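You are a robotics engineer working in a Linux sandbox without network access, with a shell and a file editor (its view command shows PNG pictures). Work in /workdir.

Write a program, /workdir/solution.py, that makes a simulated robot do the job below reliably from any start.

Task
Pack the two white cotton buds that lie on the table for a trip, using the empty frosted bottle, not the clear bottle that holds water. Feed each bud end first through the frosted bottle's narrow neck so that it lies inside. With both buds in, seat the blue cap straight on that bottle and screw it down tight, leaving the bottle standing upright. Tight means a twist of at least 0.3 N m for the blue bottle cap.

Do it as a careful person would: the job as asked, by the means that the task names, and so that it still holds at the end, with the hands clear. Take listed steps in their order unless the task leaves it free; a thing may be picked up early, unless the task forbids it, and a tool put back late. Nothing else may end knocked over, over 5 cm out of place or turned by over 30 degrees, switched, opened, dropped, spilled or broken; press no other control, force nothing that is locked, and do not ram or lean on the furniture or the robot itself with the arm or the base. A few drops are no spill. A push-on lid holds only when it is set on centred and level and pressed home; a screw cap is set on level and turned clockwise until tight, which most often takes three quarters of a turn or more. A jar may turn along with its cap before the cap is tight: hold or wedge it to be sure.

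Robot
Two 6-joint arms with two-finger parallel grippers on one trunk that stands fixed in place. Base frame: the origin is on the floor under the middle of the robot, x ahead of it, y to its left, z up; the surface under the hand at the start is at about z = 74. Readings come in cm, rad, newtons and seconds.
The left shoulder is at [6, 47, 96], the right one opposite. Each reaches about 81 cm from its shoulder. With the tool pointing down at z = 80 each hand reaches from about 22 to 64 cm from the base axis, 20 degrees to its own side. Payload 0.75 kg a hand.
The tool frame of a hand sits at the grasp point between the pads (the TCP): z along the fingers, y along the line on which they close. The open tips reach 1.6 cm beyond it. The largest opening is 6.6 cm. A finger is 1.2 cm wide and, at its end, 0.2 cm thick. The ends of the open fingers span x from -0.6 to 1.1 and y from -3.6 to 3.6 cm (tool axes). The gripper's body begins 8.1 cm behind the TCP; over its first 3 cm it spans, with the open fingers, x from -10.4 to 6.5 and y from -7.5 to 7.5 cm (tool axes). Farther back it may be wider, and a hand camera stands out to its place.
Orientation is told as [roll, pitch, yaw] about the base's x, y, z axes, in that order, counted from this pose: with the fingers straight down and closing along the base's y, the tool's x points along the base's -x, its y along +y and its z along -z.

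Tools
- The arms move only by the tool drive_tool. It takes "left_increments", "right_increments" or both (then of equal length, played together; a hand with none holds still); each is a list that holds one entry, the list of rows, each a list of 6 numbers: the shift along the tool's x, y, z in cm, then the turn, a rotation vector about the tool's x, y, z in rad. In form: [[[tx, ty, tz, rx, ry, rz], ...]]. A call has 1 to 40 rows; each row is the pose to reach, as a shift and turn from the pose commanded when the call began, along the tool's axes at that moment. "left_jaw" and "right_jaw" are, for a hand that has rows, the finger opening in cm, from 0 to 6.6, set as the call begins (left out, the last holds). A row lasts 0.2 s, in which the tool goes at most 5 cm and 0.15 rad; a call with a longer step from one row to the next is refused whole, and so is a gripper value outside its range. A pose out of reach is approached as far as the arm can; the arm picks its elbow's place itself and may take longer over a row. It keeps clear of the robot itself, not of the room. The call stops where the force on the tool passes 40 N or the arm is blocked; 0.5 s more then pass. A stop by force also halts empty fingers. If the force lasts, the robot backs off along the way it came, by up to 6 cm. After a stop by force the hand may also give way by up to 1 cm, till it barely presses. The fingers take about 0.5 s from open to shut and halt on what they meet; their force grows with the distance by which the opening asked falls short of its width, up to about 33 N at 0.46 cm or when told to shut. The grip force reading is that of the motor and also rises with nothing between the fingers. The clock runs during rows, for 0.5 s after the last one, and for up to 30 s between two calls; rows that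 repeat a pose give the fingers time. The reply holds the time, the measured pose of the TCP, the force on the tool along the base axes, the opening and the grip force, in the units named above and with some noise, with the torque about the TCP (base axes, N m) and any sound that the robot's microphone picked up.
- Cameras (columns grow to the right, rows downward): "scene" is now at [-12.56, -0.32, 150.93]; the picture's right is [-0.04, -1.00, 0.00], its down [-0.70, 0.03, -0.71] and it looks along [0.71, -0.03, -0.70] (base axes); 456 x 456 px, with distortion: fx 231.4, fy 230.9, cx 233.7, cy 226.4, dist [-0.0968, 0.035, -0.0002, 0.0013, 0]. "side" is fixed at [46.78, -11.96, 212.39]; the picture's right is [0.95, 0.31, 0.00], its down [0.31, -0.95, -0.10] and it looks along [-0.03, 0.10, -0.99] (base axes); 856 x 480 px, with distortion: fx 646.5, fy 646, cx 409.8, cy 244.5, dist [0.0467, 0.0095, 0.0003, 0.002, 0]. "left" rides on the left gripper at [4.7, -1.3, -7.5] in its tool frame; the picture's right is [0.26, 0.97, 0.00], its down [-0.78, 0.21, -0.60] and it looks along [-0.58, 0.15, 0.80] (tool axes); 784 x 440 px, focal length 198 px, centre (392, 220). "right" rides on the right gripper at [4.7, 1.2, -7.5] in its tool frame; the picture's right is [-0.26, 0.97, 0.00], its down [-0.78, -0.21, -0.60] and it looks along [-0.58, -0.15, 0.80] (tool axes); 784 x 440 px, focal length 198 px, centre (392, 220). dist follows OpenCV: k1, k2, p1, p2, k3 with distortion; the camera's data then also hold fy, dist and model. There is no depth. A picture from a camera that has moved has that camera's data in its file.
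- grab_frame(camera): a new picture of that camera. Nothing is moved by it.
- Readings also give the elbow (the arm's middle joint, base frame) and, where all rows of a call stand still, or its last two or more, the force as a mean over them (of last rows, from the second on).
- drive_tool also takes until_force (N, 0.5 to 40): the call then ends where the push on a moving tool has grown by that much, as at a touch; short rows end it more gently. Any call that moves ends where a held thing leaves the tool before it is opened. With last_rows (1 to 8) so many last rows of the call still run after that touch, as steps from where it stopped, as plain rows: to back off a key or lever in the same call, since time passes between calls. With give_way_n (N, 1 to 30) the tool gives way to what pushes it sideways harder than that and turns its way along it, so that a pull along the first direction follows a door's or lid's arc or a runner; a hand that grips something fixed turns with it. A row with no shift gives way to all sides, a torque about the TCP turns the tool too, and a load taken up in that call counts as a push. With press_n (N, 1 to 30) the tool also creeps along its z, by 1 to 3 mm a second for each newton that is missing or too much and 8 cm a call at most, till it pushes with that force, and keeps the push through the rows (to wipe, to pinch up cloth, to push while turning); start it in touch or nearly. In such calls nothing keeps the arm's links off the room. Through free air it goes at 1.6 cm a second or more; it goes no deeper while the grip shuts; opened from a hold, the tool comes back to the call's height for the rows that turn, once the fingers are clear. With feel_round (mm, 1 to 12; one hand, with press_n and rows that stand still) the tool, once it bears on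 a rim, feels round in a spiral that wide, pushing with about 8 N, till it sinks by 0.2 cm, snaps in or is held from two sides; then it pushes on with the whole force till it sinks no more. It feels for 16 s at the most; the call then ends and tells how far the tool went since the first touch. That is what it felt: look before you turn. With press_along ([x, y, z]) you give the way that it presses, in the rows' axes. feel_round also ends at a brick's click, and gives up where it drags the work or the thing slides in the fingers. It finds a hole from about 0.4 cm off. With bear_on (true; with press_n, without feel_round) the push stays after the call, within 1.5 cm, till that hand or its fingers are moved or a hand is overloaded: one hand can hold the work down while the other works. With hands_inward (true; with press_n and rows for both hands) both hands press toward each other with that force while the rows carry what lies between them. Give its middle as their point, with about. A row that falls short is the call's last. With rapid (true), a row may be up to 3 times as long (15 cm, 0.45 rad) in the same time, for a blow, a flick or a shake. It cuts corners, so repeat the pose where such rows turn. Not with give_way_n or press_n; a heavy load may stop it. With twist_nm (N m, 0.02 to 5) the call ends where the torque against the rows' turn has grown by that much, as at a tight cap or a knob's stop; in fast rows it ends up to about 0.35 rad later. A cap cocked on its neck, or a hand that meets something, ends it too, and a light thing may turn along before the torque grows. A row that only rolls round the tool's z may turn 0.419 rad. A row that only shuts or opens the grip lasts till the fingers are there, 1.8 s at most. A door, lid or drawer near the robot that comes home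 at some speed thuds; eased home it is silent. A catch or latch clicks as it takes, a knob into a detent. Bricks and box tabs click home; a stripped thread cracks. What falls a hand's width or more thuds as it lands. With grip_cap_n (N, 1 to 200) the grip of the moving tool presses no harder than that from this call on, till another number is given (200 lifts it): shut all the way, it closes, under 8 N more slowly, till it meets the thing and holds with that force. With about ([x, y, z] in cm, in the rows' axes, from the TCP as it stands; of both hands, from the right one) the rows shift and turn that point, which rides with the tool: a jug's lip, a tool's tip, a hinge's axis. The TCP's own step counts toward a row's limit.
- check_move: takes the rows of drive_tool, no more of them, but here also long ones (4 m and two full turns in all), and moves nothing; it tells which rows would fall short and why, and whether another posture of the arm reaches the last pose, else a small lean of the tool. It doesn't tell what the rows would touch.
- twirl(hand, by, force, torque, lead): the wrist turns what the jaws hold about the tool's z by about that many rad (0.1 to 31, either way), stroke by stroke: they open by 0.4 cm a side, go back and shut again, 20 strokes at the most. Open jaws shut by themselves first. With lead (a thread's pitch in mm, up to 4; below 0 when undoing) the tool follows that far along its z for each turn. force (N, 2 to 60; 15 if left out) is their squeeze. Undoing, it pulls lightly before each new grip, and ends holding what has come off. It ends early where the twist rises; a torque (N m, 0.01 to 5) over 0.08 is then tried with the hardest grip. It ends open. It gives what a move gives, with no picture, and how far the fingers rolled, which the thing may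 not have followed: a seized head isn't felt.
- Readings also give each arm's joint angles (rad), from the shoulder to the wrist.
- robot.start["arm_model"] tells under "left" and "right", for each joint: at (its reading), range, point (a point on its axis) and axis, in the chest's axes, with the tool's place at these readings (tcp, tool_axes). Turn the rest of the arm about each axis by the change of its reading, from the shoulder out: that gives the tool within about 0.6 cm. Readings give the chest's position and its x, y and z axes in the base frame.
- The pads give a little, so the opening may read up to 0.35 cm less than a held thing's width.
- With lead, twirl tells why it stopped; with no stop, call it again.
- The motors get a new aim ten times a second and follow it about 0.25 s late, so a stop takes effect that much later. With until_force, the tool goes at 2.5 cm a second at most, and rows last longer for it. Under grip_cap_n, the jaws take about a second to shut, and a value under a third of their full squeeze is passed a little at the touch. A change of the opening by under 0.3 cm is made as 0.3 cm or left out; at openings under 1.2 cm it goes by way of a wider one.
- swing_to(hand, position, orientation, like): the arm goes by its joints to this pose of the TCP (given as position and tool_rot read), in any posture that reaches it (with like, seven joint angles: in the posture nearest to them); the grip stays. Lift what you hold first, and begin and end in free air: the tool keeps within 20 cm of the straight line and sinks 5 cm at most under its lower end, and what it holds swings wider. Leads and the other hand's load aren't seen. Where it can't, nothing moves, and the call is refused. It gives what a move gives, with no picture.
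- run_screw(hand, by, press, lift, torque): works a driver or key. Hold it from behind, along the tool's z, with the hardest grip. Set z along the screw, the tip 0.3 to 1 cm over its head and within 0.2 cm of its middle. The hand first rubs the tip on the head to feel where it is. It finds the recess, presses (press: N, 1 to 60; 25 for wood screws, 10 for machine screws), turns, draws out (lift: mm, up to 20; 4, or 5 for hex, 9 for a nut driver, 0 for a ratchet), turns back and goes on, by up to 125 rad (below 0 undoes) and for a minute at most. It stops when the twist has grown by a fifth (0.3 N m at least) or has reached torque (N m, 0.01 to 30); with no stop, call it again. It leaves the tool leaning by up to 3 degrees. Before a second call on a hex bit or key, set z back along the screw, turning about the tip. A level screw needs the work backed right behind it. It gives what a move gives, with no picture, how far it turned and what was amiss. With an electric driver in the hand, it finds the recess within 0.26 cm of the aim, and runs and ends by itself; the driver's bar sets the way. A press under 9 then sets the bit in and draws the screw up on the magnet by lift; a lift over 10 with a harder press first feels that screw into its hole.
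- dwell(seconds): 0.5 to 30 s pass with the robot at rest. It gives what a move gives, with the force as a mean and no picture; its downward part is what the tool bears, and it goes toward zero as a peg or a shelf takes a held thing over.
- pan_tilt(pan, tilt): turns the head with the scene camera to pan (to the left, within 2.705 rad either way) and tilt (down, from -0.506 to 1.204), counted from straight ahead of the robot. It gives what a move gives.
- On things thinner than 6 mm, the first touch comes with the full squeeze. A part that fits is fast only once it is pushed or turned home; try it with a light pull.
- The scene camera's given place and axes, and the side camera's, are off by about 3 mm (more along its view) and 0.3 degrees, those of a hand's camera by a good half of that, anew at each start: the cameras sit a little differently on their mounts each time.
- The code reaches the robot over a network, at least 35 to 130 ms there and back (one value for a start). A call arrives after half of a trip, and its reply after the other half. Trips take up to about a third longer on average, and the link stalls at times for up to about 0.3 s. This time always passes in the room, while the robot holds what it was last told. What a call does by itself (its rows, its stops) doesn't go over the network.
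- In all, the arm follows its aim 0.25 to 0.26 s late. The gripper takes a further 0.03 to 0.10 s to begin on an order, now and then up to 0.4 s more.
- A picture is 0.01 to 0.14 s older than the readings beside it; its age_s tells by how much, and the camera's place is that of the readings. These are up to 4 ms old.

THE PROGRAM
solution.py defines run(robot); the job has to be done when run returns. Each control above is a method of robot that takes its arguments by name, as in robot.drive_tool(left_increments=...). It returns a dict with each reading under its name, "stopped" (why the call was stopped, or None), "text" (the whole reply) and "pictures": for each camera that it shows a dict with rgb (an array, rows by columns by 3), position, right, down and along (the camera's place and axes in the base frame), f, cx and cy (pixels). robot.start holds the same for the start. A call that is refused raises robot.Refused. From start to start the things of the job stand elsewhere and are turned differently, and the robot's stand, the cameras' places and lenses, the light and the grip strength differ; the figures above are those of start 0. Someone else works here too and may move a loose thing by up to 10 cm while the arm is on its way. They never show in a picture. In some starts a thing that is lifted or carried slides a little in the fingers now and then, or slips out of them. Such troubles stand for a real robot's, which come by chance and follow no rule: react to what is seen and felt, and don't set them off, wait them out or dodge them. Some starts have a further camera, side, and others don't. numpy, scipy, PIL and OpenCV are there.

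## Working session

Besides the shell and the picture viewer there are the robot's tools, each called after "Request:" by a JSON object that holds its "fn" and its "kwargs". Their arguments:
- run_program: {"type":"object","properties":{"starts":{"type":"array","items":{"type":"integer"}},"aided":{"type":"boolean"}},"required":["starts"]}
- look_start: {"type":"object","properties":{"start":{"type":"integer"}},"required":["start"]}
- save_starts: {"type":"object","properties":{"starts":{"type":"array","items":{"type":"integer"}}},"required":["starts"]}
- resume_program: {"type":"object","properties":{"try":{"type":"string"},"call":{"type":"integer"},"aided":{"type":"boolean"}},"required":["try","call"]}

Start 0 reads:
clock: 0.0
left_position: [27.69, 8.78, 108.86]
left_tool_rot: [0.01, 0.005, 0.0]
left_wrist_force: [0.0, -0.3, 0.0]
left_wrist_torque: [-0.01, 0.02, -0.04]
left_gripper_width: 6.6
left_finger_force: 0.0
left_joint angles: [1.054, 0.309, 0.0, 1.058, 0.0, 1.787, 1.054]
left_elbow: [13.31, 34.08, 122.8]
right_position: [30.69, -17.61, 109.01]
right_tool_rot: [-0.007, 0.007, 0.002]
right_wrist_force: [0.2, 0.1, 0.1]
right_wrist_torque: [0.0, 0.04, 0.0]
right_gripper_width: 6.6
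right_finger_force: 0.0
right_joint angles: [0.871, 0.096, 0.0, 1.353, 0.002, 1.703, 0.869]
right_elbow: [11.7, -40.3, 125.3]
chest position: [0.0, 0.0, 96.0]
chest axes: [[1.0, 0.0, 0.0], [0.0, 1.0, 0.0], [0.0, 0.0, 1.0]]
head pan, tilt: [-0.04, 0.782]
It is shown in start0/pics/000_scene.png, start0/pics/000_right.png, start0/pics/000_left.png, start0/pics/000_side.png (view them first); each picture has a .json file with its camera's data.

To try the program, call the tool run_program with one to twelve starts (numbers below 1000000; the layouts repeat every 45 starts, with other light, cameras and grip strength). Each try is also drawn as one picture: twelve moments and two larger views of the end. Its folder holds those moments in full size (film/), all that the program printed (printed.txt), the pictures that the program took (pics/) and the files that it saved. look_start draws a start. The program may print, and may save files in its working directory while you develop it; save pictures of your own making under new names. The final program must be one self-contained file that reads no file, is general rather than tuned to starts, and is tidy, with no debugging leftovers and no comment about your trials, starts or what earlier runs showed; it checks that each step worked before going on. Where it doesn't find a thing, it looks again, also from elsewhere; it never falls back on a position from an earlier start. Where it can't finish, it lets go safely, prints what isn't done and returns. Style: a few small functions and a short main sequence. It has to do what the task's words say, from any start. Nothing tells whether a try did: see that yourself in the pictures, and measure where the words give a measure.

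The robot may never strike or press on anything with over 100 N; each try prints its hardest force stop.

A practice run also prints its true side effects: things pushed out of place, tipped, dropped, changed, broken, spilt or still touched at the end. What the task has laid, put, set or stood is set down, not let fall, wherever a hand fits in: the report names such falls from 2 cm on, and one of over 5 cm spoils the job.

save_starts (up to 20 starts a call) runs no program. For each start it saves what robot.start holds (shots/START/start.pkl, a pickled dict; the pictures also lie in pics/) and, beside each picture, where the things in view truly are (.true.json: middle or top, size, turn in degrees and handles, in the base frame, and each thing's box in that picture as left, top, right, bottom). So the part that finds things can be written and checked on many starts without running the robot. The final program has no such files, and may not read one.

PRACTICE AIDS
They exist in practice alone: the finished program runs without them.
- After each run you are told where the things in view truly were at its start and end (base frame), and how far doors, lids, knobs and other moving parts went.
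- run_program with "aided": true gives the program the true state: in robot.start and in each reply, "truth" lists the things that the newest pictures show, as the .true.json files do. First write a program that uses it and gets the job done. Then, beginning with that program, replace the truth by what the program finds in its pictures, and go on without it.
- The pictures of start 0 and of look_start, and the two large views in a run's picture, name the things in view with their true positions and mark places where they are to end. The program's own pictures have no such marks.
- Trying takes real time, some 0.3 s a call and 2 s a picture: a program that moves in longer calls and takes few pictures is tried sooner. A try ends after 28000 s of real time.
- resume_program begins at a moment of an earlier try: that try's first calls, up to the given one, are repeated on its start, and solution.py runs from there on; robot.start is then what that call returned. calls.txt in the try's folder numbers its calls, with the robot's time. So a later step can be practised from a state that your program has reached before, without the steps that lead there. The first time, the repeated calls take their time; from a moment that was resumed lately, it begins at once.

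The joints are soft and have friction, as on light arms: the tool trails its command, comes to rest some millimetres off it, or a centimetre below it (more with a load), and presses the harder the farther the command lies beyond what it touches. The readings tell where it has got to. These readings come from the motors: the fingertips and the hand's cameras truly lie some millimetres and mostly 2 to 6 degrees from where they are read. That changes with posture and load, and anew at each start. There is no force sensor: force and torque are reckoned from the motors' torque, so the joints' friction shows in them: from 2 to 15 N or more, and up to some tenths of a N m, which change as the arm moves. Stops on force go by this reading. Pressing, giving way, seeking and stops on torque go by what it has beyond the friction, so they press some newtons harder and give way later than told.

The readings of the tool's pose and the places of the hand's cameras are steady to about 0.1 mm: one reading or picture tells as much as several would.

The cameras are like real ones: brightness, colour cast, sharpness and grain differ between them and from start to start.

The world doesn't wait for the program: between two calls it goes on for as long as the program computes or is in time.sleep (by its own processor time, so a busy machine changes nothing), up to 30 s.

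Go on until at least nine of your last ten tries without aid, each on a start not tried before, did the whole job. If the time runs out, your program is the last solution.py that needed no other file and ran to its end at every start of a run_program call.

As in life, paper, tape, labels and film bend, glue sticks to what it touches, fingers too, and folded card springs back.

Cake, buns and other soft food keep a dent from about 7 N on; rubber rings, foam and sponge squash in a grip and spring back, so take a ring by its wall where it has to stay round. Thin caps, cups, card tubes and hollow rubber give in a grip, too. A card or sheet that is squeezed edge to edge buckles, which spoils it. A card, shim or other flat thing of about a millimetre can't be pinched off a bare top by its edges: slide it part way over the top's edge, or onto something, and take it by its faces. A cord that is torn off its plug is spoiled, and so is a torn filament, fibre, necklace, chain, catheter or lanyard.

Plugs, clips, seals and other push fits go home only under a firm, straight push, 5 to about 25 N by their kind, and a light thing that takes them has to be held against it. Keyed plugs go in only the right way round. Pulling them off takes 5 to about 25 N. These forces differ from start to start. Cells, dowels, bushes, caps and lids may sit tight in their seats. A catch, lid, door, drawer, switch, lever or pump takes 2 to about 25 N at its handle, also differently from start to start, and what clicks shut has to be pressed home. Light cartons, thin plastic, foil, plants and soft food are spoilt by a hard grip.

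```bash
cd /workdir; ls -laR . | head -50; cat start0/pics/*.json; nproc; free -g; python3 -V; pip list 2>/dev/null
```

```text
.:
total 16
drwxr-xr-x  4 agent agent 4096 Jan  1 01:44 .
drwxr-xr-x 22 root  root  4096 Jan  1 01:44 ..
drwxr-xr-x  2 agent agent 4096 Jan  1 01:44 pics
drwxr-xr-x  3 agent agent 4096 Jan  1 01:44 start0

./pics:
total 8
drwxr-xr-x 2 agent agent 4096 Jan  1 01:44 .
drwxr-xr-x 4 agent agent 4096 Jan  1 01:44 ..

./start0:
total 12
drwxr-xr-x 3 agent agent 4096 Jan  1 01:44 .
drwxr-xr-x 4 agent agent 4096 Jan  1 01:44 ..
drwxr-xr-x 2 agent agent 4096 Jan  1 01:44 pics

./start0/pics:
total 1784
drwxr-xr-x 2 agent agent   4096 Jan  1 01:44 .
drwxr-xr-x 3 agent agent   4096 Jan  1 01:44 ..
-rw-r--r-- 1 agent agent    192 Jan  1  1970 000_left.json
-rw-r--r-- 1 agent agent 467902 Jan  1  1970 000_left.png
-rw-r--r-- 1 agent agent    197 Jan  1  1970 000_right.json
-rw-r--r-- 1 agent agent 501290 Jan  1  1970 000_right.png
-rw-r--r-- 1 agent agent    274 Jan  1  1970 000_scene.json
-rw-r--r-- 1 agent agent 270653 Jan  1  1970 000_scene.png
-rw-r--r-- 1 agent agent    270 Jan  1  1970 000_side.json
-rw-r--r-- 1 agent agent 549818 Jan  1  1970 000_side.png
{"position": [22.97, 7.42, 116.5], "right": [-0.2549, 0.9669, 0.0107], "down": [0.7796, 0.199, 0.5938], "along": [0.572, 0.1597, -0.8046], "f": 198.5, "cx": 392.0, "cy": 220.0, "age_s": 0.035}{"position": [25.96, -16.35, 116.58], "right": [0.256, 0.9666, -0.0092], "down": [0.7804, -0.201, 0.5921], "along": [0.5705, -0.1588, -0.8058], "f": 198.5, "cx": 392.0, "cy": 220.0, "age_s": 0.028}{"position": [-12.56, -0.32, 150.93], "right": [-0.0398, -0.9992, 0.0], "down": [-0.7044, 0.028, -0.7092], "along": [0.7087, -0.0282, -0.705], "f": 231.4, "cx": 233.7, "cy": 226.4, "fy": 230.9, "dist": [-0.0968, 0.035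, -0.0002, 0.0013, 0], "model": "radial", "age_s": 0.045}{"position": [46.78, -11.96, 212.39], "right": [0.9512, 0.3085, 0.0], "down": [0.307, -0.9464, -0.1001], "along": [-0.0309, 0.0952, -0.995], "f": 646.5, "cx": 409.8, "cy": 244.5, "fy": 646.0, "dist": [0.0467, 0.0095, 0.0003, 0.002, 0], "model": "radial", "age_s": 0.087}2
               total        used        free      shared  buff/cache   available
Mem:               3           0           3           0           0           3
Swap:              0           0           0
Python 3.13.15
```

View /workdir/start0/pics/000_scene.png

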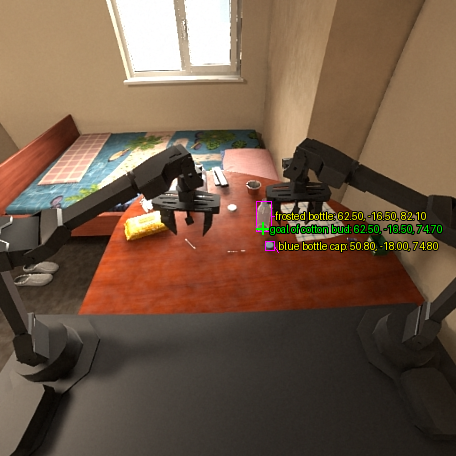

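View /workdir/start0/pics/000_right.png

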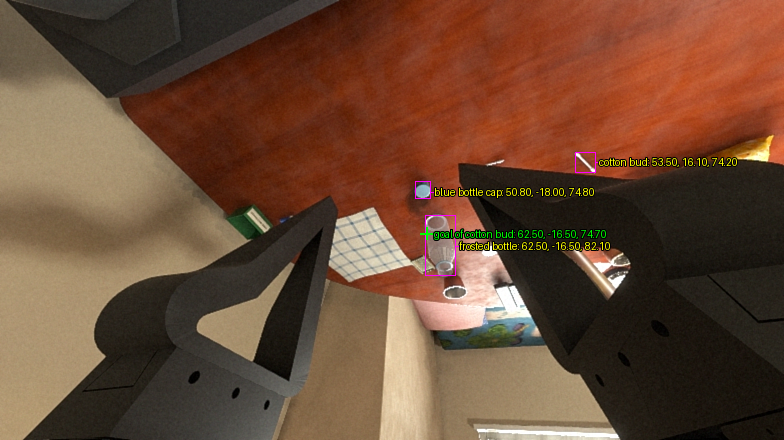

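View /workdir/start0/pics/000_left.png

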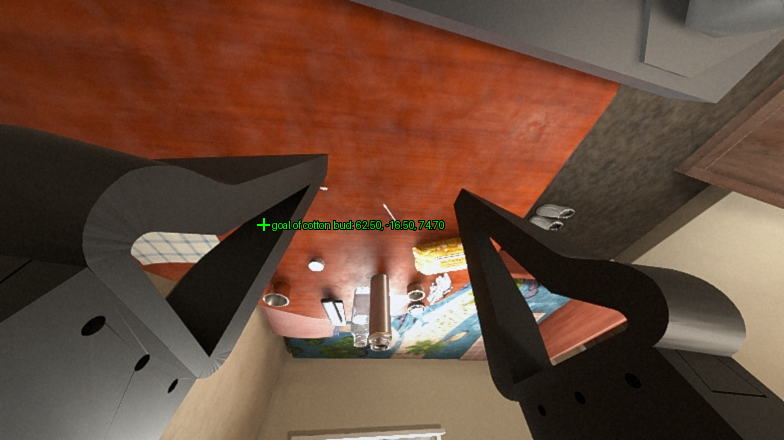

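View /workdir/start0/pics/000_side.png

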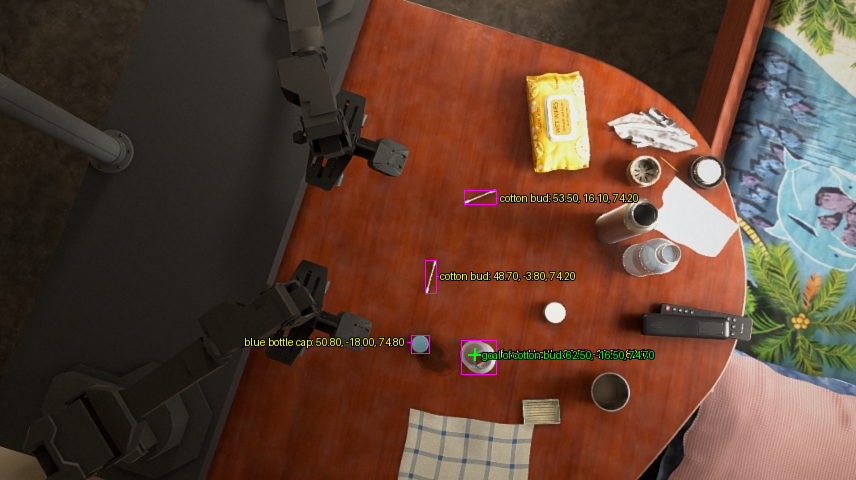

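Request:
{"fn": "save_starts", "kwargs": {"starts": [0,1,2,3,4,5,6,7,8,9,10,11,12,13,14,15,16,17,18,19]}}

```text
shots/0: start.pkl, pics/000_scene.true.json, pics/000_right.true.json, pics/000_left.true.json, pics/000_side.true.json
shots/1: start.pkl, pics/000_scene.true.json, pics/000_right.true.json, pics/000_left.true.json, pics/000_side.true.json
shots/2: start.pkl, pics/000_scene.true.json, pics/000_right.true.json, pics/000_left.true.json, pics/000_side.true.json
shots/3: start.pkl, pics/000_scene.true.json, pics/000_right.true.json, pics/000_left.true.json, pics/000_side.true.json
shots/4: start.pkl, pics/000_scene.true.json, pics/000_right.true.json, pics/000_left.true.json, pics/000_side.true.json
shots/5: start.pkl, pics/000_scene.true.json, pics/000_right.true.json, pics/000_left.true.json, pics/000_side.true.json
shots/6: start.pkl, pics/000_scene.true.json, pics/000_right.true.json, pics/000_left.true.json, pics/000_side.true.json
shots/7: start.pkl, pics/000_scene.true.json, pics/000_right.true.json, pics/000_left.true.json, pics/000_side.true.json
shots/8: start.pkl, pics/000_scene.true.json, pics/000_right.true.json, pics/000_left.true.json, pics/000_side.true.json
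shots/9: start.pkl, pics/000_scene.true.json, pics/000_right.true.json, pics/000_left.true.json, pics/000_side.true.json
shots/10: start.pkl, pics/000_scene.true.json, pics/000_right.true.json, pics/000_left.true.json, pics/000_side.true.json
shots/11: start.pkl, pics/000_scene.true.json, pics/000_right.true.json, pics/000_left.true.json, pics/000_side.true.json
shots/12: start.pkl, pics/000_scene.true.json, pics/000_right.true.json, pics/000_left.true.json, pics/000_side.true.json
shots/13: start.pkl, pics/000_scene.true.json, pics/000_right.true.json, pics/000_left.true.json, pics/000_side.true.json
shots/14: start.pkl, pics/000_scene.true.json, pics/000_right.true.json, pics/000_left.true.json, pics/000_side.true.json
shots/15: start.pkl, pics/000_scene.true.json, pics/000_right.true.json, pics/000_left.true.json, pics/000_side.true.json
shots/16: start.pkl, pics/000_scene.true.json, pics/000_right.true.json, pics/000_left.true.json, pics/000_side.true.json
shots/17: start.pkl, pics/000_scene.true.json, pics/000_right.true.json, pics/000_left.true.json, pics/000_side.true.json
shots/18: start.pkl, pics/000_scene.true.json, pics/000_right.true.json, pics/000_left.true.json, pics/000_side.true.json
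shots/19: start.pkl, pics/000_scene.true.json, pics/000_right.true.json, pics/000_left.true.json, pics/000_side.true.json
```

```bash
cd /workdir; ls -R shots | head -40; python3 -c "
import numpy, scipy, cv2, PIL; print(numpy.__version__, scipy.__version__, cv2.__version__, PIL.__version__)"; python3 -c "import matplotlib; print(matplotlib.__version__)"; python3 -c "import sklearn"; python3 -c "import torch"; which gcc cc; df -h .
```

```text
shots:
0
1
10
11
12
13
14
15
16
17
18
19
2
3
4
5
6
7
8
9

shots/0:
pics
start.pkl

shots/0/pics:
000_left.json
000_left.png
000_left.true.json
000_right.json
000_right.png
000_right.true.json
000_scene.json
000_scene.png
000_scene.true.json
000_side.json
000_side.png
000_side.true.json

2.3.5 1.16.1 4.12.0 12.3.0
Filesystem      Size  Used Avail Use% Mounted on
/dev/vda        252G  1.5G   80G   2% /Traceback (most recent call last):
  File "<string>", line 1, in <module>
    import matplotlib; print(matplotlib.__version__)
    ^^^^^^^^^^^^^^^^^
ModuleNotFoundError: No module named 'matplotlib'
Traceback (most recent call last):
  File "<string>", line 1, in <module>
    import sklearn
ModuleNotFoundError: No module named 'sklearn'
Traceback (most recent call last):
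  File "<string>", line 1, in <module>
    import torch
ModuleNotFoundError: No module named 'torch'
which: no gcc in (/usr/local/sbin:/usr/local/bin:/usr/sbin:/usr/bin:/sbin:/bin)
which: no cc in (/usr/local/sbin:/usr/local/bin:/usr/sbin:/usr/bin:/sbin:/bin)
```

Request:
{"fn": "save_starts", "kwargs": {"starts": [20,21,22,23,24,25,26,27,28,29,30,31,32]}}

```text
shots/20: start.pkl, pics/000_scene.true.json, pics/000_right.true.json, pics/000_left.true.json, pics/000_side.true.json
shots/21: start.pkl, pics/000_scene.true.json, pics/000_right.true.json, pics/000_left.true.json, pics/000_side.true.json
shots/22: start.pkl, pics/000_scene.true.json, pics/000_right.true.json, pics/000_left.true.json, pics/000_side.true.json
shots/23: start.pkl, pics/000_scene.true.json, pics/000_right.true.json, pics/000_left.true.json, pics/000_side.true.json
shots/24: start.pkl, pics/000_scene.true.json, pics/000_right.true.json, pics/000_left.true.json, pics/000_side.true.json
shots/25: start.pkl, pics/000_scene.true.json, pics/000_right.true.json, pics/000_left.true.json, pics/000_side.true.json
shots/26: start.pkl, pics/000_scene.true.json, pics/000_right.true.json, pics/000_left.true.json, pics/000_side.true.json
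shots/27: start.pkl, pics/000_scene.true.json, pics/000_right.true.json, pics/000_left.true.json, pics/000_side.true.json
shots/28: start.pkl, pics/000_scene.true.json, pics/000_right.true.json, pics/000_left.true.json, pics/000_side.true.json
shots/29: start.pkl, pics/000_scene.true.json, pics/000_right.true.json, pics/000_left.true.json, pics/000_side.true.json
shots/30: start.pkl, pics/000_scene.true.json, pics/000_right.true.json, pics/000_left.true.json, pics/000_side.true.json
shots/31: start.pkl, pics/000_scene.true.json, pics/000_right.true.json, pics/000_left.true.json, pics/000_side.true.json
shots/32: start.pkl, pics/000_scene.true.json, pics/000_right.true.json, pics/000_left.true.json, pics/000_side.true.json
```

```bash
cd /workdir; cat shots/0/pics/*.true.json; echo; python3 -c "
import pickle
d=pickle.load(open('shots/0/start.pkl','rb'))
for k,v in d.items():
    if k=='pictures':
        for c,p in v.items(): print(c,{a:(b.shape if a=='rgb' else b) for a,b in p.items()})
    else: print(k,':',v)
"
```

```text
{"time_s": 0.0, "things": [{"name": "cotton bud", "centre": [48.7, -3.8, 74.2], "size": [7.4, 0.5, 0.5], "yaw": 92.0, "tilt": 0, "foot_top_z": [74.0, 74.4]}, {"name": "frosted bottle", "centre": [62.5, -16.5, 82.1], "size": [6.0, 6.0, 16.3], "yaw": -78.0, "tilt": 0, "foot_top_z": [74.0, 90.3]}, {"name": "cotton bud", "centre": [53.5, 16.1, 74.2], "size": [7.4, 0.5, 0.5], "yaw": 40.0, "tilt": 0, "foot_top_z": [74.0, 74.4]}, {"name": "blue bottle cap", "centre": [50.8, -18.0, 74.8], "size": [3.6, 3.6, 1.6], "yaw": -180.0, "tilt": 0, "foot_top_z": [74.0, 75.6]}]}{"time_s": 0.0, "things": [{"name": "cotton bud", "centre": [48.7, -3.8, 74.2], "size": [7.4, 0.5, 0.5], "yaw": 92.0, "tilt": 0, "foot_top_z": [74.0, 74.4]}, {"name": "frosted bottle", "centre":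 [62.5, -16.5, 82.1], "size": [6.0, 6.0, 16.3], "yaw": -78.0, "tilt": 0, "foot_top_z": [74.0, 90.3], "box": [425, 215, 455, 275]}, {"name": "cotton bud", "centre": [53.5, 16.1, 74.2], "size": [7.4, 0.5, 0.5], "yaw": 40.0, "tilt": 0, "foot_top_z": [74.0, 74.4], "box": [575, 152, 595, 172]}, {"name": "blue bottle cap", "centre": [50.8, -18.0, 74.8], "size": [3.6, 3.6, 1.6], "yaw": -180.0, "tilt": 0, "foot_top_z": [74.0, 75.6], "box": [415, 181, 430, 198]}]}{"time_s": 0.0, "things": [{"name": "cotton bud", "centre": [48.7, -3.8, 74.2], "size": [7.4, 0.5, 0.5], "yaw": 92.0, "tilt": 0, "foot_top_z": [74.0, 74.4]}, {"name": "frosted bottle", "centre": [62.5, -16.5, 82.1], "size": [6.0, 6.0, 16.3], "yaw": -78.0, "tilt": 0, "foot_top_z": [74.0, 90.3], "box": [256, 201, 271, 231]}, {"name": "cotton bud", "centre": [53.5, 16.1, 74.2], "size": [7.4, 0.5, 0.5], "yaw": 40.0, "tilt": 0, "foot_top_z": [74.0, 74.4]}, {"name": "blue bottle cap", "centre": [50.8, -18.0, 74.8], "size": [3.6, 3.6, 1.6], "yaw": -180.0, "tilt": 0, "foot_top_z": [74.0, 75.6], "box": [265, 241, 274, 250]}]}{"time_s": 0.0, "things": [{"name": "cotton bud", "centre": [48.7, -3.8, 74.2], "size": [7.4, 0.5, 0.5], "yaw": 92.0, "tilt": 0, "foot_top_z": [74.0, 74.4], "box": [425, 260, 436, 293]}, {"name": "frosted bottle", "centre": [62.5, -16.5, 82.1], "size": [6.0, 6.0, 16.3], "yaw": -78.0, "tilt": 0, "foot_top_z": [74.0, 90.3], "box": [461, 340, 496, 374]}, {"name": "cotton bud", "centre": [53.5, 16.1, 74.2], "size": [7.4, 0.5, 0.5], "yaw": 40.0, "tilt": 0, "foot_top_z": [74.0, 74.4], "box": [464, 190, 496, 204]}, {"name": "blue bottle cap", "centre": [50.8, -18.0, 74.8], "size": [3.6, 3.6, 1.6], "yaw": -180.0, "tilt": 0, "foot_top_z": [74.0, 75.6], "box": [411, 335, 429, 353]}]}
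stopped : None
text : clock: 0.0
left_position: [27.69, 8.78, 108.86]
left_tool_rot: [0.01, 0.005, 0.0]
left_wrist_force: [0.0, -0.3, 0.0]
left_wrist_torque: [-0.01, 0.02, -0.04]
left_gripper_width: 6.6
left_finger_force: 0.0
left_joint angles: [1.054, 0.309, 0.0, 1.058, 0.0, 1.787, 1.054]
left_elbow: [13.31, 34.08, 122.8]
right_position: [30.69, -17.61, 109.01]
right_tool_rot: [-0.007, 0.007, 0.002]
right_wrist_force: [0.2, 0.1, 0.1]
right_wrist_torque: [0.0, 0.04, 0.0]
right_gripper_width: 6.6
right_finger_force: 0.0
right_joint angles: [0.871, 0.096, 0.0, 1.353, 0.002, 1.703, 0.869]
right_elbow: [11.7, -40.3, 125.3]
chest position: [0.0, 0.0, 96.0]
chest axes: [[1.0, 0.0, 0.0], [0.0, 1.0, 0.0], [0.0, 0.0, 1.0]]
head pan, tilt: [-0.04, 0.782]
clock : 0.0
left_position : [27.69, 8.78, 108.86]
left_tool_rot : [0.01, 0.005, 0.0]
left_wrist_force : [0.0, -0.3, 0.0]
left_wrist_torque : [-0.01, 0.02, -0.04]
left_gripper_width : 6.6
left_finger_force : 0.0
left_joint angles : [1.054, 0.309, 0.0, 1.058, 0.0, 1.787, 1.054]
left_elbow : [13.31, 34.08, 122.8]
right_position : [30.69, -17.61, 109.01]
right_tool_rot : [-0.007, 0.007, 0.002]
right_wrist_force : [0.2, 0.1, 0.1]
right_wrist_torque : [0.0, 0.04, 0.0]
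right_gripper_width : 6.6
right_finger_force : 0.0
right_joint angles : [0.871, 0.096, 0.0, 1.353, 0.002, 1.703, 0.869]
right_elbow : [11.7, -40.3, 125.3]
chest position : [0.0, 0.0, 96.0]
chest axes : [[1.0, 0.0, 0.0], [0.0, 1.0, 0.0], [0.0, 0.0, 1.0]]
head pan, tilt : [-0.04, 0.782]
scene {'position': array([-12.56,  -0.32, 150.93]), 'right': array([-0.0398, -0.9992,  0.    ]), 'down': array([-0.7044,  0.028 , -0.7092]), 'along': array([ 0.7087, -0.0282, -0.705 ]), 'f': 231.4, 'cx': 233.7, 'cy': 226.4, 'fy': 230.9, 'dist': array([-0.0968,  0.035 , -0.0002,  0.0013,  0.    ]), 'model': 'radial', 'age_s': 0.045, 'rgb': (456, 456, 3)}
right {'position': array([ 25.96, -16.35, 116.58]), 'right': array([ 0.256 ,  0.9666, -0.0092]), 'down': array([ 0.7804, -0.201 ,  0.5921]), 'along': array([ 0.5705, -0.1588, -0.8058]), 'f': 198.5, 'cx': 392.0, 'cy': 220.0, 'age_s': 0.028, 'rgb': (440, 784, 3)}
left {'position': array([ 22.97,   7.42, 116.5 ]), 'right': array([-0.2549,  0.9669,  0.0107]), 'down': array([0.7796, 0.199 , 0.5938]), 'along': array([ 0.572 ,  0.1597, -0.8046]), 'f': 198.5, 'cx': 392.0, 'cy': 220.0, 'age_s': 0.035, 'rgb': (440, 784, 3)}
side {'position': array([ 46.78, -11.96, 212.39]), 'right': array([0.9512, 0.3085, 0.    ]), 'down': array([ 0.307 , -0.9464, -0.1001]), 'along': array([-0.0309,  0.0952, -0.995 ]), 'f': 646.5, 'cx': 409.8, 'cy': 244.5, 'fy': 646.0, 'dist': array([0.0467, 0.0095, 0.0003, 0.002 , 0.    ]), 'model': 'radial', 'age_s': 0.087, 'rgb': (480, 856, 3)}
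arm_model : {'left': {'at': [1.05453, 0.30927, 0.0, 1.05749, 0.00017, 1.78722, 1.05366], 'range': [[-3.05433, 3.05433], [-1.81514, 1.22173], [0.0, 0.0], [0.03491, 3.10669], [-3.05433, 3.05433], [-1.8326, 2.19911], [-3.05433, 3.05433]], 'point': [[6.0, 47.0, -4.8], [6.0, 47.0, 0.0], [6.0, 47.0, 0.0], [13.31, 34.13, 26.76], [22.98, 17.09, 30.82], [27.81, 8.58, 32.84], [27.74, 8.69, 22.37]], 'axis': [[0.0, 0.0, -1.0], [0.8697, 0.4937, 0.0], [0.0, 0.0, 0.0], [0.8697, 0.4937, 0.0], [-0.4834, 0.8516, -0.2026], [0.8697, 0.4936, -0.0002], [0.0063, -0.0107, 0.9999]], 'slides': [False, False, False, False, False, False, False], 'tcp': [27.69, 8.79, 12.87], 'tool_axes': [[-1.0, 0.0, 0.0056], [0.0001, 0.9999, 0.0107], [-0.0056, 0.0107, -0.9999]]}, 'right': {'at': [0.87092, 0.09582, 0.0, 1.35176, 0.00209, 1.70414, 0.86935], 'range': [[-3.05433, 3.05433], [-1.81514, 1.22173], [0.0, 0.0], [0.03491, 3.10669], [-3.05433, 3.05433], [-1.8326, 2.19911], [-3.05433, 3.05433]], 'point': [[6.0, -47.0, -4.81], [6.0, -47.0, 0.0], [6.0, -47.0, 0.0], [11.67, -40.27, 29.29], [24.45, -25.09, 31.75], [30.84, -17.5, 32.98], [30.76, -17.56, 22.51]], 'axis': [[0.0, 0.0, 1.0], [-0.7649, 0.6441, 0.0], [0.0, 0.0, 0.0], [-0.7649, 0.6441, 0.0], [0.6392, 0.7591, 0.1229], [-0.7651, 0.6439, 0.0021], [-0.0081, -0.0063, -0.9999]], 'slides': [False, False, False, False, False, False, False], 'tcp': [30.69, -17.62, 13.01], 'tool_axes': [[-1.0, -0.0011, 0.0073], [-0.0012, 1.0, -0.0063], [-0.0073, -0.0063, -1.0]]}}
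```

Request:
{"fn": "save_starts", "kwargs": {"starts": [33,34,35,36,37,38,39,40,41,42,43,44]}}

```text
shots/33: start.pkl, pics/000_scene.true.json, pics/000_right.true.json, pics/000_left.true.json, pics/000_side.true.json
shots/34: start.pkl, pics/000_scene.true.json, pics/000_right.true.json, pics/000_left.true.json, pics/000_side.true.json
shots/35: start.pkl, pics/000_scene.true.json, pics/000_right.true.json, pics/000_left.true.json, pics/000_side.true.json
shots/36: start.pkl, pics/000_scene.true.json, pics/000_right.true.json, pics/000_left.true.json, pics/000_side.true.json
shots/37: start.pkl, pics/000_scene.true.json, pics/000_right.true.json, pics/000_left.true.json, pics/000_side.true.json
shots/38: start.pkl, pics/000_scene.true.json, pics/000_right.true.json, pics/000_left.true.json, pics/000_side.true.json
shots/39: start.pkl, pics/000_scene.true.json, pics/000_right.true.json, pics/000_left.true.json, pics/000_side.true.json
shots/40: start.pkl, pics/000_scene.true.json, pics/000_right.true.json, pics/000_left.true.json, pics/000_side.true.json
shots/41: start.pkl, pics/000_scene.true.json, pics/000_right.true.json, pics/000_left.true.json, pics/000_side.true.json
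shots/42: start.pkl, pics/000_scene.true.json, pics/000_right.true.json, pics/000_left.true.json, pics/000_side.true.json
shots/43: start.pkl, pics/000_scene.true.json, pics/000_right.true.json, pics/000_left.true.json, pics/000_side.true.json
shots/44: start.pkl, pics/000_scene.true.json, pics/000_right.true.json, pics/000_left.true.json, pics/000_side.true.json
```

```bash
cd /workdir; python3 -c "
import pickle,json,os
for s in range(45):
    d=pickle.load(open(f'shots/{s}/start.pkl','rb'))
    th={}
    for c in d['pictures']:
        t=json.load(open(f'shots/{s}/pics/000_{c}.true.json'))
        for x in t['things']:
            th[(x['name'],tuple(x['centre']))]=x
    print(s,list(d['pictures']),d['left_position'],d['right_position'],d['head pan, tilt'],d['pictures']['scene']['position'])
    for k,x in sorted(th.items()): print('     ',x['name'],x['centre'],x['size'],x['yaw'],x['tilt'],x['foot_top_z'])
"
```

```text
0 ['scene', 'right', 'left', 'side'] [27.69, 8.78, 108.86] [30.69, -17.61, 109.01] [-0.04, 0.782] [-12.56  -0.32 150.93]
      blue bottle cap [50.8, -18.0, 74.8] [3.6, 3.6, 1.6] -180.0 0 [74.0, 75.6]
      cotton bud [48.7, -3.8, 74.2] [7.4, 0.5, 0.5] 92.0 0 [74.0, 74.4]
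      cotton bud [53.5, 16.1, 74.2] [7.4, 0.5, 0.5] 40.0 0 [74.0, 74.4]
      frosted bottle [62.5, -16.5, 82.1] [6.0, 6.0, 16.3] -78.0 0 [74.0, 90.3]
1 ['scene', 'right', 'left', 'side'] [27.79, 8.42, 108.81] [30.11, -18.62, 112.0] [-0.244, 0.941] [-13.6   -1.77 149.7 ]
      blue bottle cap [53.4, -18.0, 74.8] [3.6, 3.6, 1.6] -180.0 0 [74.0, 75.6]
      cotton bud [54.5, -0.5, 74.2] [7.4, 0.5, 0.5] 122.0 0 [74.0, 74.4]
      cotton bud [58.2, 8.7, 74.2] [7.4, 0.5, 0.5] -145.0 0 [74.0, 74.4]
      frosted bottle [49.0, -9.7, 82.1] [6.0, 6.0, 16.3] -31.0 0 [74.0, 90.3]
2 ['scene', 'right', 'left', 'side'] [28.43, 21.18, 114.75] [28.4, -6.11, 108.86] [0.079, 0.789] [-12.6    0.63 150.88]
      blue bottle cap [49.7, -8.0, 74.8] [3.6, 3.6, 1.6] -180.0 0 [74.0, 75.6]
      cotton bud [42.1, 10.6, 74.2] [7.4, 0.5, 0.5] 109.0 0 [74.0, 74.4]
      cotton bud [63.4, 27.8, 74.2] [7.4, 0.5, 0.5] -83.0 0 [74.0, 74.4]
      frosted bottle [54.3, 4.9, 82.1] [6.0, 6.0, 16.3] -162.0 0 [74.0, 90.3]
3 ['scene', 'right', 'left', 'side'] [26.62, 11.63, 108.9] [26.41, -12.05, 108.88] [0.182, 0.695] [-12.33   1.54 151.66]
      blue bottle cap [40.0, -14.3, 74.8] [3.6, 3.6, 1.6] 180.0 0 [74.0, 75.6]
      cotton bud [31.8, 18.3, 74.2] [7.4, 0.5, 0.5] 93.0 0 [74.0, 74.4]
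      cotton bud [45.0, -4.3, 74.2] [7.4, 0.5, 0.5] 40.0 0 [74.0, 74.4]
      frosted bottle [55.9, -2.8, 82.1] [6.0, 6.0, 16.3] 80.0 0 [74.0, 90.3]
4 ['scene', 'right', 'left', 'side'] [26.97, 10.71, 113.07] [30.92, -17.26, 108.93] [0.199, 0.831] [-12.94   1.56 150.55]
      blue bottle cap [31.2, -13.0, 74.8] [3.6, 3.6, 1.6] -180.0 0 [74.0, 75.6]
      cotton bud [30.8, 20.7, 74.2] [7.4, 0.5, 0.5] 158.0 0 [74.0, 74.4]
      cotton bud [46.2, 15.2, 74.2] [7.4, 0.5, 0.5] 118.0 0 [74.0, 74.4]
      frosted bottle [40.0, -15.4, 82.1] [6.0, 6.0, 16.3] 55.0 0 [74.0, 90.3]
5 ['scene', 'right', 'left', 'side'] [30.45, 18.18, 112.12] [28.5, -5.4, 108.81] [-0.045, 0.948] [-13.43  -0.33 149.66]
      blue bottle cap [35.0, -3.4, 74.8] [3.6, 3.6, 1.6] -180.0 0 [74.0, 75.6]
      cotton bud [48.8, 28.3, 74.2] [7.4, 0.5, 0.5] 142.0 0 [74.0, 74.4]
      cotton bud [49.2, 19.2, 74.2] [7.4, 0.5, 0.5] 78.0 0 [74.0, 74.4]
      frosted bottle [52.8, 1.4, 82.1] [6.0, 6.0, 16.3] -170.0 0 [74.0, 90.3]
6 ['scene', 'right', 'left', 'side'] [29.96, 19.0, 108.94] [28.52, -5.28, 108.81] [0.031, 0.81] [-12.69   0.26 150.7 ]
      blue bottle cap [36.9, -13.0, 74.8] [3.6, 3.6, 1.6] 180.0 0 [74.0, 75.6]
      cotton bud [29.2, 18.2, 74.2] [7.4, 0.5, 0.5] 129.0 0 [74.0, 74.4]
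      cotton bud [39.9, 10.3, 74.2] [7.4, 0.5, 0.5] -44.0 0 [74.0, 74.4]
      frosted bottle [51.4, 7.5, 82.1] [6.0, 6.0, 16.3] -56.0 0 [74.0, 90.3]
7 ['scene', 'right', 'left', 'side'] [28.34, 6.12, 108.79] [34.78, -23.16, 108.99] [-0.136, 0.93] [-13.38  -1.01 149.78]
      blue bottle cap [35.0, -26.0, 74.8] [3.6, 3.6, 1.6] -180.0 0 [74.0, 75.6]
      cotton bud [35.9, 11.9, 74.2] [7.4, 0.5, 0.5] -59.0 0 [74.0, 74.4]
      cotton bud [48.2, -2.4, 74.2] [7.4, 0.5, 0.5] -111.0 0 [74.0, 74.4]
      frosted bottle [48.8, -16.6, 82.1] [6.0, 6.0, 16.3] 141.0 0 [74.0, 90.3]
      white bottle cap [60.0, -11.0, 74.8] [4.3, 4.3, 1.7] -180.0 0 [74.0, 75.7]
8 ['scene', 'right', 'left', 'side'] [28.21, 6.7, 108.87] [33.29, -25.36, 111.41] [0.112, 1.187] [-15.04   0.64 148.1 ]
      blue bottle cap [27.6, -23.0, 74.8] [3.6, 3.6, 1.6] 180.0 0 [74.0, 75.6]
      cotton bud [25.9, 6.7, 74.2] [7.4, 0.5, 0.5] 94.0 0 [74.0, 74.4]
      cotton bud [31.8, 16.2, 74.2] [7.4, 0.5, 0.5] 89.0 0 [74.0, 74.4]
      frosted bottle [30.9, -9.2, 82.1] [6.0, 6.0, 16.3] 81.0 0 [74.0, 90.3]
      white bottle cap [52.6, -8.0, 74.8] [4.3, 4.3, 1.7] 180.0 0 [74.0, 75.7]
9 ['scene', 'right', 'left', 'side'] [28.4, 21.23, 115.23] [28.5, -5.44, 108.89] [0.194, 0.946] [-13.54   1.41 149.66]
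      blue bottle cap [35.0, -0.6, 74.8] [3.6, 3.6, 1.6] 180.0 0 [74.0, 75.6]
      cotton bud [47.4, 25.3, 74.2] [7.4, 0.5, 0.5] 83.0 0 [74.0, 74.4]
      cotton bud [51.0, 36.4, 74.2] [7.4, 0.5, 0.5] 76.0 0 [74.0, 74.4]
      frosted bottle [52.2, 0.8, 82.1] [6.0, 6.0, 16.3] 15.0 0 [74.0, 90.3]
10 ['scene', 'right', 'left', 'side'] [31.58, 16.02, 108.97] [27.68, -8.76, 108.92] [-0.033, 0.979] [-13.61  -0.23 149.42]
      blue bottle cap [25.4, -8.0, 74.8] [3.6, 3.6, 1.6] 180.0 0 [74.0, 75.6]
      cotton bud [34.0, 21.2, 74.2] [7.4, 0.5, 0.5] 70.0 0 [74.0, 74.4]
      cotton bud [34.9, 12.4, 74.2] [7.4, 0.5, 0.5] 161.0 0 [74.0, 74.4]
      frosted bottle [44.3, -0.5, 82.1] [6.0, 6.0, 16.3] 13.0 0 [74.0, 90.3]
      white bottle cap [50.4, 7.0, 74.8] [4.3, 4.3, 1.7] 180.0 0 [74.0, 75.7]
11 ['scene', 'right', 'left', 'side'] [29.29, 19.96, 112.77] [28.61, -4.79, 108.75] [0.33, 0.843] [-13.27   2.56 150.44]
      blue bottle cap [35.0, -5.7, 74.8] [3.6, 3.6, 1.6] 180.0 0 [74.0, 75.6]
      cotton bud [44.3, 19.3, 74.2] [7.4, 0.5, 0.5] -165.0 0 [74.0, 74.4]
      cotton bud [48.8, 34.1, 74.2] [7.4, 0.5, 0.5] -100.0 0 [74.0, 74.4]
      frosted bottle [48.6, 2.0, 82.1] [6.0, 6.0, 16.3] 14.0 0 [74.0, 90.3]
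12 ['scene', 'right', 'left', 'side'] [26.74, 11.18, 108.91] [25.63, -13.57, 113.33] [0.086, 0.808] [-12.7    0.69 150.72]
      blue bottle cap [31.0, -13.0, 74.8] [3.6, 3.6, 1.6] -180.0 0 [74.0, 75.6]
      cotton bud [31.1, 19.2, 74.2] [7.4, 0.5, 0.5] -28.0 0 [74.0, 74.4]
      cotton bud [33.4, 11.9, 74.2] [7.4, 0.5, 0.5] -96.0 0 [74.0, 74.4]
      frosted bottle [39.8, -9.4, 82.1] [6.0, 6.0, 16.3] 107.0 0 [74.0, 90.3]
13 ['scene', 'right', 'left', 'side'] [26.62, 11.59, 108.92] [26.83, -11.05, 108.9] [0.274, 0.794] [-12.91   2.19 150.84]
      blue bottle cap [40.0, -9.0, 74.8] [3.6, 3.6, 1.6] 180.0 0 [74.0, 75.6]
      cotton bud [31.8, 29.5, 74.2] [7.4, 0.5, 0.5] -37.0 0 [74.0, 74.4]
      cotton bud [39.4, 7.9, 74.2] [7.4, 0.5, 0.5] 148.0 0 [74.0, 74.4]
      frosted bottle [50.5, -4.8, 82.1] [6.0, 6.0, 16.3] -130.0 0 [74.0, 90.3]
14 ['scene', 'right', 'left', 'side'] [34.67, 23.43, 108.96] [28.02, -7.59, 108.91] [0.138, 0.897] [-13.2    1.05 150.03]
      blue bottle cap [24.3, -13.0, 74.8] [3.6, 3.6, 1.6] 180.0 0 [74.0, 75.6]
      cotton bud [33.1, 13.0, 74.2] [7.4, 0.5, 0.5] -23.0 0 [74.0, 74.4]
      cotton bud [33.3, 19.4, 74.2] [7.4, 0.5, 0.5] -147.0 0 [74.0, 74.4]
      frosted bottle [33.2, 1.0, 82.1] [6.0, 6.0, 16.3] 139.0 0 [74.0, 90.3]
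      white bottle cap [49.3, 2.0, 74.8] [4.3, 4.3, 1.7] 180.0 0 [74.0, 75.7]
15 ['scene', 'right', 'left', 'side'] [38.4, 31.13, 108.97] [28.37, -6.01, 110.83] [0.044, 0.974] [-13.58   0.32 149.46]
      blue bottle cap [35.0, -3.4, 74.8] [3.6, 3.6, 1.6] 180.0 0 [74.0, 75.6]
      cotton bud [44.8, 19.0, 74.2] [7.4, 0.5, 0.5] -148.0 0 [74.0, 74.4]
      cotton bud [48.3, 24.9, 74.2] [7.4, 0.5, 0.5] -18.0 0 [74.0, 74.4]
      frosted bottle [40.7, 8.5, 82.1] [6.0, 6.0, 16.3] -85.0 0 [74.0, 90.3]
      wet wipe pack [64.5, 41.5, 76.6] [21.6, 11.8, 5.1] 112.0 0 [74.0, 79.1]
      white bottle cap [60.0, 11.6, 74.8] [4.3, 4.3, 1.7] 180.0 0 [74.0, 75.7]Traceback (most recent call last):
  File "<string>", line 11, in <module>
    for k,x in sorted(th.items()): print('     ',x['name'],x['centre'],x['size'],x['yaw'],x['tilt'],x['foot_top_z'])
                                                                       ~^^^^^^^^
KeyError: 'size'
```

```bash
cd /workdir; python3 -c "
import pickle,json,os
for s in range(15,45):
    d=pickle.load(open(f'shots/{s}/start.pkl','rb'))
    th={}
    for c in d['pictures']:
        t=json.load(open(f'shots/{s}/pics/000_{c}.true.json'))
        for x in t['things']:
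            th[(x['name'],tuple(x.get('centre',())))]=x
    print(s,len(d['pictures']),d['left_position'],d['right_position'])
    for k,x in sorted(th.items()): 
        if 'size' in x: print('     ',x['name'],x['centre'],x['yaw'], x['size'] if x['name'] not in ('cotton bud','blue bottle cap','frosted bottle') else '')
        else: print('     ',x)
"
python3 - <<'E'
import pickle,cv2,numpy as np
for g in range(3):
    ims=[]
    for s in range(g*15,g*15+15):
        d=pickle.load(open(f'/workdir/shots/{s}/start.pkl','rb'))
        im=cv2.resize(d['pictures']['side']['rgb'][...,::-1],(570,320),interpolation=cv2.INTER_AREA).copy()
        cv2.putText(im,str(s),(5,25),0,0.9,(0,255,0),2)
        ims.append(im)
    cv2.imwrite(f'/tmp/side{g}.png',np.vstack([np.hstack(ims[i*3:i*3+3]) for i in range(5)]))
E
```

```text
15 4 [38.4, 31.13, 108.97] [28.37, -6.01, 110.83]
      blue bottle cap [35.0, -3.4, 74.8] 180.0 
      cotton bud [44.8, 19.0, 74.2] -148.0 
      cotton bud [48.3, 24.9, 74.2] -18.0 
      frosted bottle [40.7, 8.5, 82.1] -85.0 
      wet wipe pack [64.5, 41.5, 76.6] 112.0 [21.6, 11.8, 5.1]
      white bottle cap [60.0, 11.6, 74.8] 180.0 [4.3, 4.3, 1.7]
      {'name': 'wipe pack lid', 'centre': [64.5, 41.5, 79.0], 'handles': [[67.5, 42.7, 79.0]], 'moves': 'turns', 'axis': [0.37, -0.93, 0.0], 'pivot': [61.9, 40.4, 78.9], 'now': -0.0, 'shut_open': [0.0, 150.0], 'box': [702, 216, 751, 280]}
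16 4 [27.85, 8.02, 112.18] [29.92, -18.95, 112.75]
      cotton bud [54.4, -2.8, 74.2] -171.0 
      cotton bud [59.1, 4.9, 74.2] -5.0 
      frosted bottle [68.6, -17.0, 82.1] 150.0 
17 4 [28.72, 4.15, 108.81] [32.1, -26.89, 112.67]
      blue bottle cap [35.0, -25.1, 74.8] 180.0 
      cotton bud [28.1, -13.1, 74.2] -142.0 
      cotton bud [30.7, 5.1, 74.2] 99.0 
      frosted bottle [44.6, -16.7, 82.1] -24.0 
18 4 [27.22, 10.05, 108.9] [25.94, -12.93, 113.24]
      cotton bud [40.0, 10.5, 74.2] 124.0 
      cotton bud [49.3, -5.1, 74.2] 120.0 
      frosted bottle [63.3, -6.6, 82.1] -168.0 
19 4 [29.6, 29.65, 118.58] [30.07, -46.99, 115.86]
      cotton bud [31.0, 24.7, 74.2] -10.0 
      cotton bud [37.1, 33.9, 74.2] -151.0 
      frosted bottle [37.3, 4.7, 82.1] -16.0 
20 4 [34.34, 23.98, 109.01] [28.46, -5.85, 108.87]
      blue bottle cap [40.8, -13.0, 74.8] -180.0 
      cotton bud [35.3, 22.0, 74.2] -18.0 
      cotton bud [47.3, 7.5, 74.2] 172.0 
      frosted bottle [38.7, 5.5, 82.1] 6.0 
21 4 [28.8, 20.69, 115.03] [28.79, -3.61, 108.73]
      blue bottle cap [40.0, 1.0, 74.8] -180.0 
      cotton bud [47.2, 28.6, 74.2] -152.0 
      cotton bud [53.7, 15.6, 74.2] -88.0 
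      frosted bottle [46.5, 2.4, 82.1] 2.0 
22 4 [31.14, 16.96, 108.96] [26.84, -10.95, 108.92]
      blue bottle cap [46.8, -13.0, 74.8] 180.0 
      cotton bud [44.4, 20.3, 74.2] 130.0 
      cotton bud [48.1, 13.2, 74.2] -156.0 
      frosted bottle [56.2, -6.3, 82.1] 115.0 
23 4 [27.57, 9.13, 108.89] [25.92, -13.02, 111.25]
      blue bottle cap [35.0, -20.3, 74.8] 180.0 
      cotton bud [33.0, -0.7, 74.2] 170.0 
      cotton bud [34.6, 22.2, 74.2] -114.0 
      frosted bottle [50.8, -10.2, 82.1] 130.0 
24 4 [39.72, 46.91, 113.73] [27.08, -22.88, 114.15]
      blue bottle cap [35.0, -27.1, 74.8] 180.0 
      cotton bud [29.2, -15.0, 74.2] -148.0 
      cotton bud [44.8, 8.1, 74.2] -71.0 
      frosted bottle [43.8, -21.7, 82.1] 158.0 
      {'name': 'wipe pack lid', 'centre': [64.5, 36.5, 79.0], 'handles': [[67.5, 37.7, 79.0]], 'moves': 'turns', 'axis': [0.37, -0.93, 0.0], 'pivot': [61.9, 35.4, 78.9], 'now': -0.0, 'shut_open': [0.0, 150.0], 'box': [716, 273, 775, 335]}
25 4 [27.84, 8.12, 108.83] [26.95, -10.59, 112.44]
      cotton bud [51.6, 21.8, 74.2] -72.0 
      cotton bud [61.1, 10.1, 74.2] 114.0 
      frosted bottle [61.0, -10.7, 82.1] 139.0 
26 4 [27.87, 31.21, 116.99] [30.04, -47.0, 115.86]
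      cotton bud [31.4, 24.1, 74.2] -159.0 
      cotton bud [41.6, 28.4, 74.2] 144.0 
      frosted bottle [35.0, 10.2, 82.1] -22.0 
27 4 [25.89, 13.15, 111.87] [27.3, -9.72, 108.9]
      blue bottle cap [29.9, -13.0, 74.8] 180.0 
      cotton bud [30.7, 20.6, 74.2] 51.0 
      cotton bud [42.9, 7.9, 74.2] 117.0 
      frosted bottle [26.0, -3.5, 82.1] -86.0 
28 4 [28.5, 5.7, 108.83] [31.35, -27.66, 111.58]
      blue bottle cap [35.0, -30.4, 74.8] 180.0 
      cotton bud [27.0, 1.2, 74.2] -170.0 
      cotton bud [44.3, -6.0, 74.2] 89.0 
      frosted bottle [37.2, -10.9, 82.1] -138.0 
29 4 [26.26, 12.44, 108.89] [28.34, -6.47, 111.54]
      blue bottle cap [40.0, -7.8, 74.8] 180.0 
      cotton bud [29.7, 6.1, 74.2] -33.0 
      cotton bud [44.7, 20.2, 74.2] 150.0 
      frosted bottle [44.7, 1.6, 82.1] 112.0 
30 4 [30.24, 18.48, 108.98] [28.8, -3.26, 108.83]
      blue bottle cap [35.0, -3.3, 74.8] 180.0 
      cotton bud [32.5, 18.4, 74.2] 127.0 
      cotton bud [45.0, 35.7, 74.2] -14.0 
      frosted bottle [50.9, 2.4, 82.1] -169.0 
31 4 [33.19, 25.49, 108.96] [28.42, -5.88, 108.87]
      blue bottle cap [31.1, -13.0, 74.8] -180.0 
      cotton bud [35.0, -0.1, 74.2] 124.0 
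      cotton bud [42.9, 28.5, 74.2] 28.0 
      frosted bottle [48.1, 8.2, 82.1] -152.0 
      white bottle cap [56.1, 2.0, 74.8] -180.0 [4.3, 4.3, 1.7]
32 4 [36.14, 27.01, 108.99] [28.1, -7.2, 108.89]
      blue bottle cap [35.0, -2.6, 74.8] -180.0 
      cotton bud [30.8, 22.3, 74.2] 77.0 
      cotton bud [40.9, 33.0, 74.2] -93.0 
      frosted bottle [43.7, 2.5, 82.1] 59.0 
      white bottle cap [60.0, 12.4, 74.8] -180.0 [4.3, 4.3, 1.7]
33 4 [34.43, 23.78, 108.96] [28.04, -7.32, 108.86]
      blue bottle cap [31.5, -8.0, 74.8] 180.0 
      cotton bud [35.8, 17.0, 74.2] 91.0 
      cotton bud [39.3, 26.9, 74.2] 150.0 
      frosted bottle [40.8, 7.2, 82.1] -180.0 
      white bottle cap [56.5, 7.0, 74.8] 180.0 [4.3, 4.3, 1.7]
34 4 [37.82, 34.06, 111.17] [30.06, -46.96, 115.83]
      cotton bud [32.8, 35.4, 74.2] 24.0 
      cotton bud [50.4, 24.0, 74.2] -47.0 
      frosted bottle [51.8, 8.0, 82.1] -171.0 
      wet wipe pack [64.5, 41.5, 76.6] 112.0 [21.6, 11.8, 5.1]
      {'name': 'wipe pack lid', 'centre': [64.5, 41.5, 79.0], 'handles': [[67.5, 42.7, 79.0]], 'moves': 'turns', 'axis': [0.37, -0.93, 0.0], 'pivot': [61.9, 40.5, 78.9], 'now': -0.0, 'shut_open': [0.0, 150.0], 'box': [538, 482, 585, 492]}
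35 4 [27.16, 10.12, 108.85] [29.74, -19.31, 109.0]
      blue bottle cap [36.4, -13.0, 74.8] -180.0 
      cotton bud [36.6, 14.3, 74.2] 82.0 
      cotton bud [44.2, 9.3, 74.2] 97.0 
      frosted bottle [48.1, -13.3, 82.1] 125.0 
36 4 [26.89, 23.12, 117.42] [28.59, -4.81, 108.8]
      blue bottle cap [40.0, -1.4, 74.8] 180.0 
      cotton bud [33.5, 35.3, 74.2] 24.0 
      cotton bud [34.9, 12.2, 74.2] 84.0 
      frosted bottle [51.4, 10.3, 82.1] 87.0 
37 4 [31.55, 16.24, 111.71] [31.33, -16.54, 108.92]
      blue bottle cap [44.1, -16.7, 74.8] -135.0 
      cotton bud [29.7, 16.7, 74.2] 43.0 
      cotton bud [42.9, 5.4, 74.2] -32.0 
      frosted bottle [47.7, -3.8, 82.1] 27.0 
      white bottle cap [51.2, 11.6, 74.8] -135.0 [4.3, 4.3, 1.7]
38 4 [33.14, 35.79, 109.04] [30.06, -46.95, 115.81]
      cotton bud [31.3, 19.7, 74.2] 42.0 
      cotton bud [34.6, 40.6, 74.2] -121.0 
      frosted bottle [41.2, 10.6, 82.1] -158.0 
      {'name': 'wipe pack lid', 'centre': [64.5, 41.5, 79.0], 'handles': [[67.5, 42.7, 79.0]], 'moves': 'turns', 'axis': [0.37, -0.93, 0.0], 'pivot': [61.9, 40.5, 78.9], 'now': -0.0, 'shut_open': [0.0, 150.0], 'box': [664, 286, 707, 343]}
39 4 [27.04, 10.64, 108.87] [26.83, -11.06, 108.99]
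      blue bottle cap [32.6, -18.0, 74.8] 180.0 
      cotton bud [42.7, 23.6, 74.2] 99.0 
      cotton bud [44.9, 8.3, 74.2] -68.0 
      frosted bottle [30.7, -4.0, 82.1] 119.0 
40 4 [32.36, 26.51, 109.04] [30.07, -47.03, 115.83]
      blue bottle cap [35.0, -2.0, 74.8] -180.0 
      cotton bud [45.0, 35.7, 74.2] -39.0 
      cotton bud [47.9, 13.4, 74.2] 85.0 
      frosted bottle [30.0, 13.1, 82.1] 30.0 
41 4 [27.4, 9.54, 108.85] [30.75, -17.59, 112.45]
      blue bottle cap [31.5, -18.0, 74.8] 180.0 
      cotton bud [26.3, 16.5, 74.2] -151.0 
      cotton bud [29.4, 6.3, 74.2] 40.0 
      frosted bottle [49.2, -3.0, 82.1] -69.0 
42 4 [39.61, 46.99, 108.65] [34.75, -35.8, 109.1]
      battery [50.5, -56.0, 74.5] 90.0 [4.4, 1.0, 1.0]
      battery [53.0, -56.0, 74.5] -100.0 [4.4, 1.0, 1.0]
      blue bottle cap [35.0, -31.2, 74.8] -180.0 
      cotton bud [25.3, 1.0, 74.2] 158.0 
      cotton bud [40.0, -7.3, 74.2] -125.0 
      frosted bottle [31.5, -13.9, 82.1] 6.0 
      wet wipe pack [64.5, 36.5, 76.6] 112.0 [21.6, 11.8, 5.1]
      {'name': 'wipe pack lid', 'centre': [64.5, 36.5, 79.0], 'handles': [[67.5, 37.7, 79.0]], 'moves': 'turns', 'axis': [0.37, -0.93, 0.0], 'pivot': [61.9, 35.5, 78.9], 'now': -0.0, 'shut_open': [0.0, 150.0], 'box': [618, 70, 650, 113]}
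43 4 [27.73, 8.58, 108.82] [30.32, -18.38, 109.0]
      blue bottle cap [26.5, -13.0, 74.8] 180.0 
      cotton bud [26.3, 17.1, 74.2] 0.0 
      cotton bud [27.4, 7.1, 74.2] 72.0 
      frosted bottle [38.0, -14.6, 82.1] -100.0 
      white bottle cap [51.5, 2.0, 74.8] 180.0 [4.3, 4.3, 1.7]
44 4 [30.56, 18.0, 108.97] [27.13, -10.35, 112.28]
      blue bottle cap [35.0, -12.5, 74.8] -180.0 
      cotton bud [32.4, 11.3, 74.2] -124.0 
      cotton bud [40.4, 27.7, 74.2] -146.0 
      frosted bottle [41.8, -3.6, 82.1] 19.0 
```

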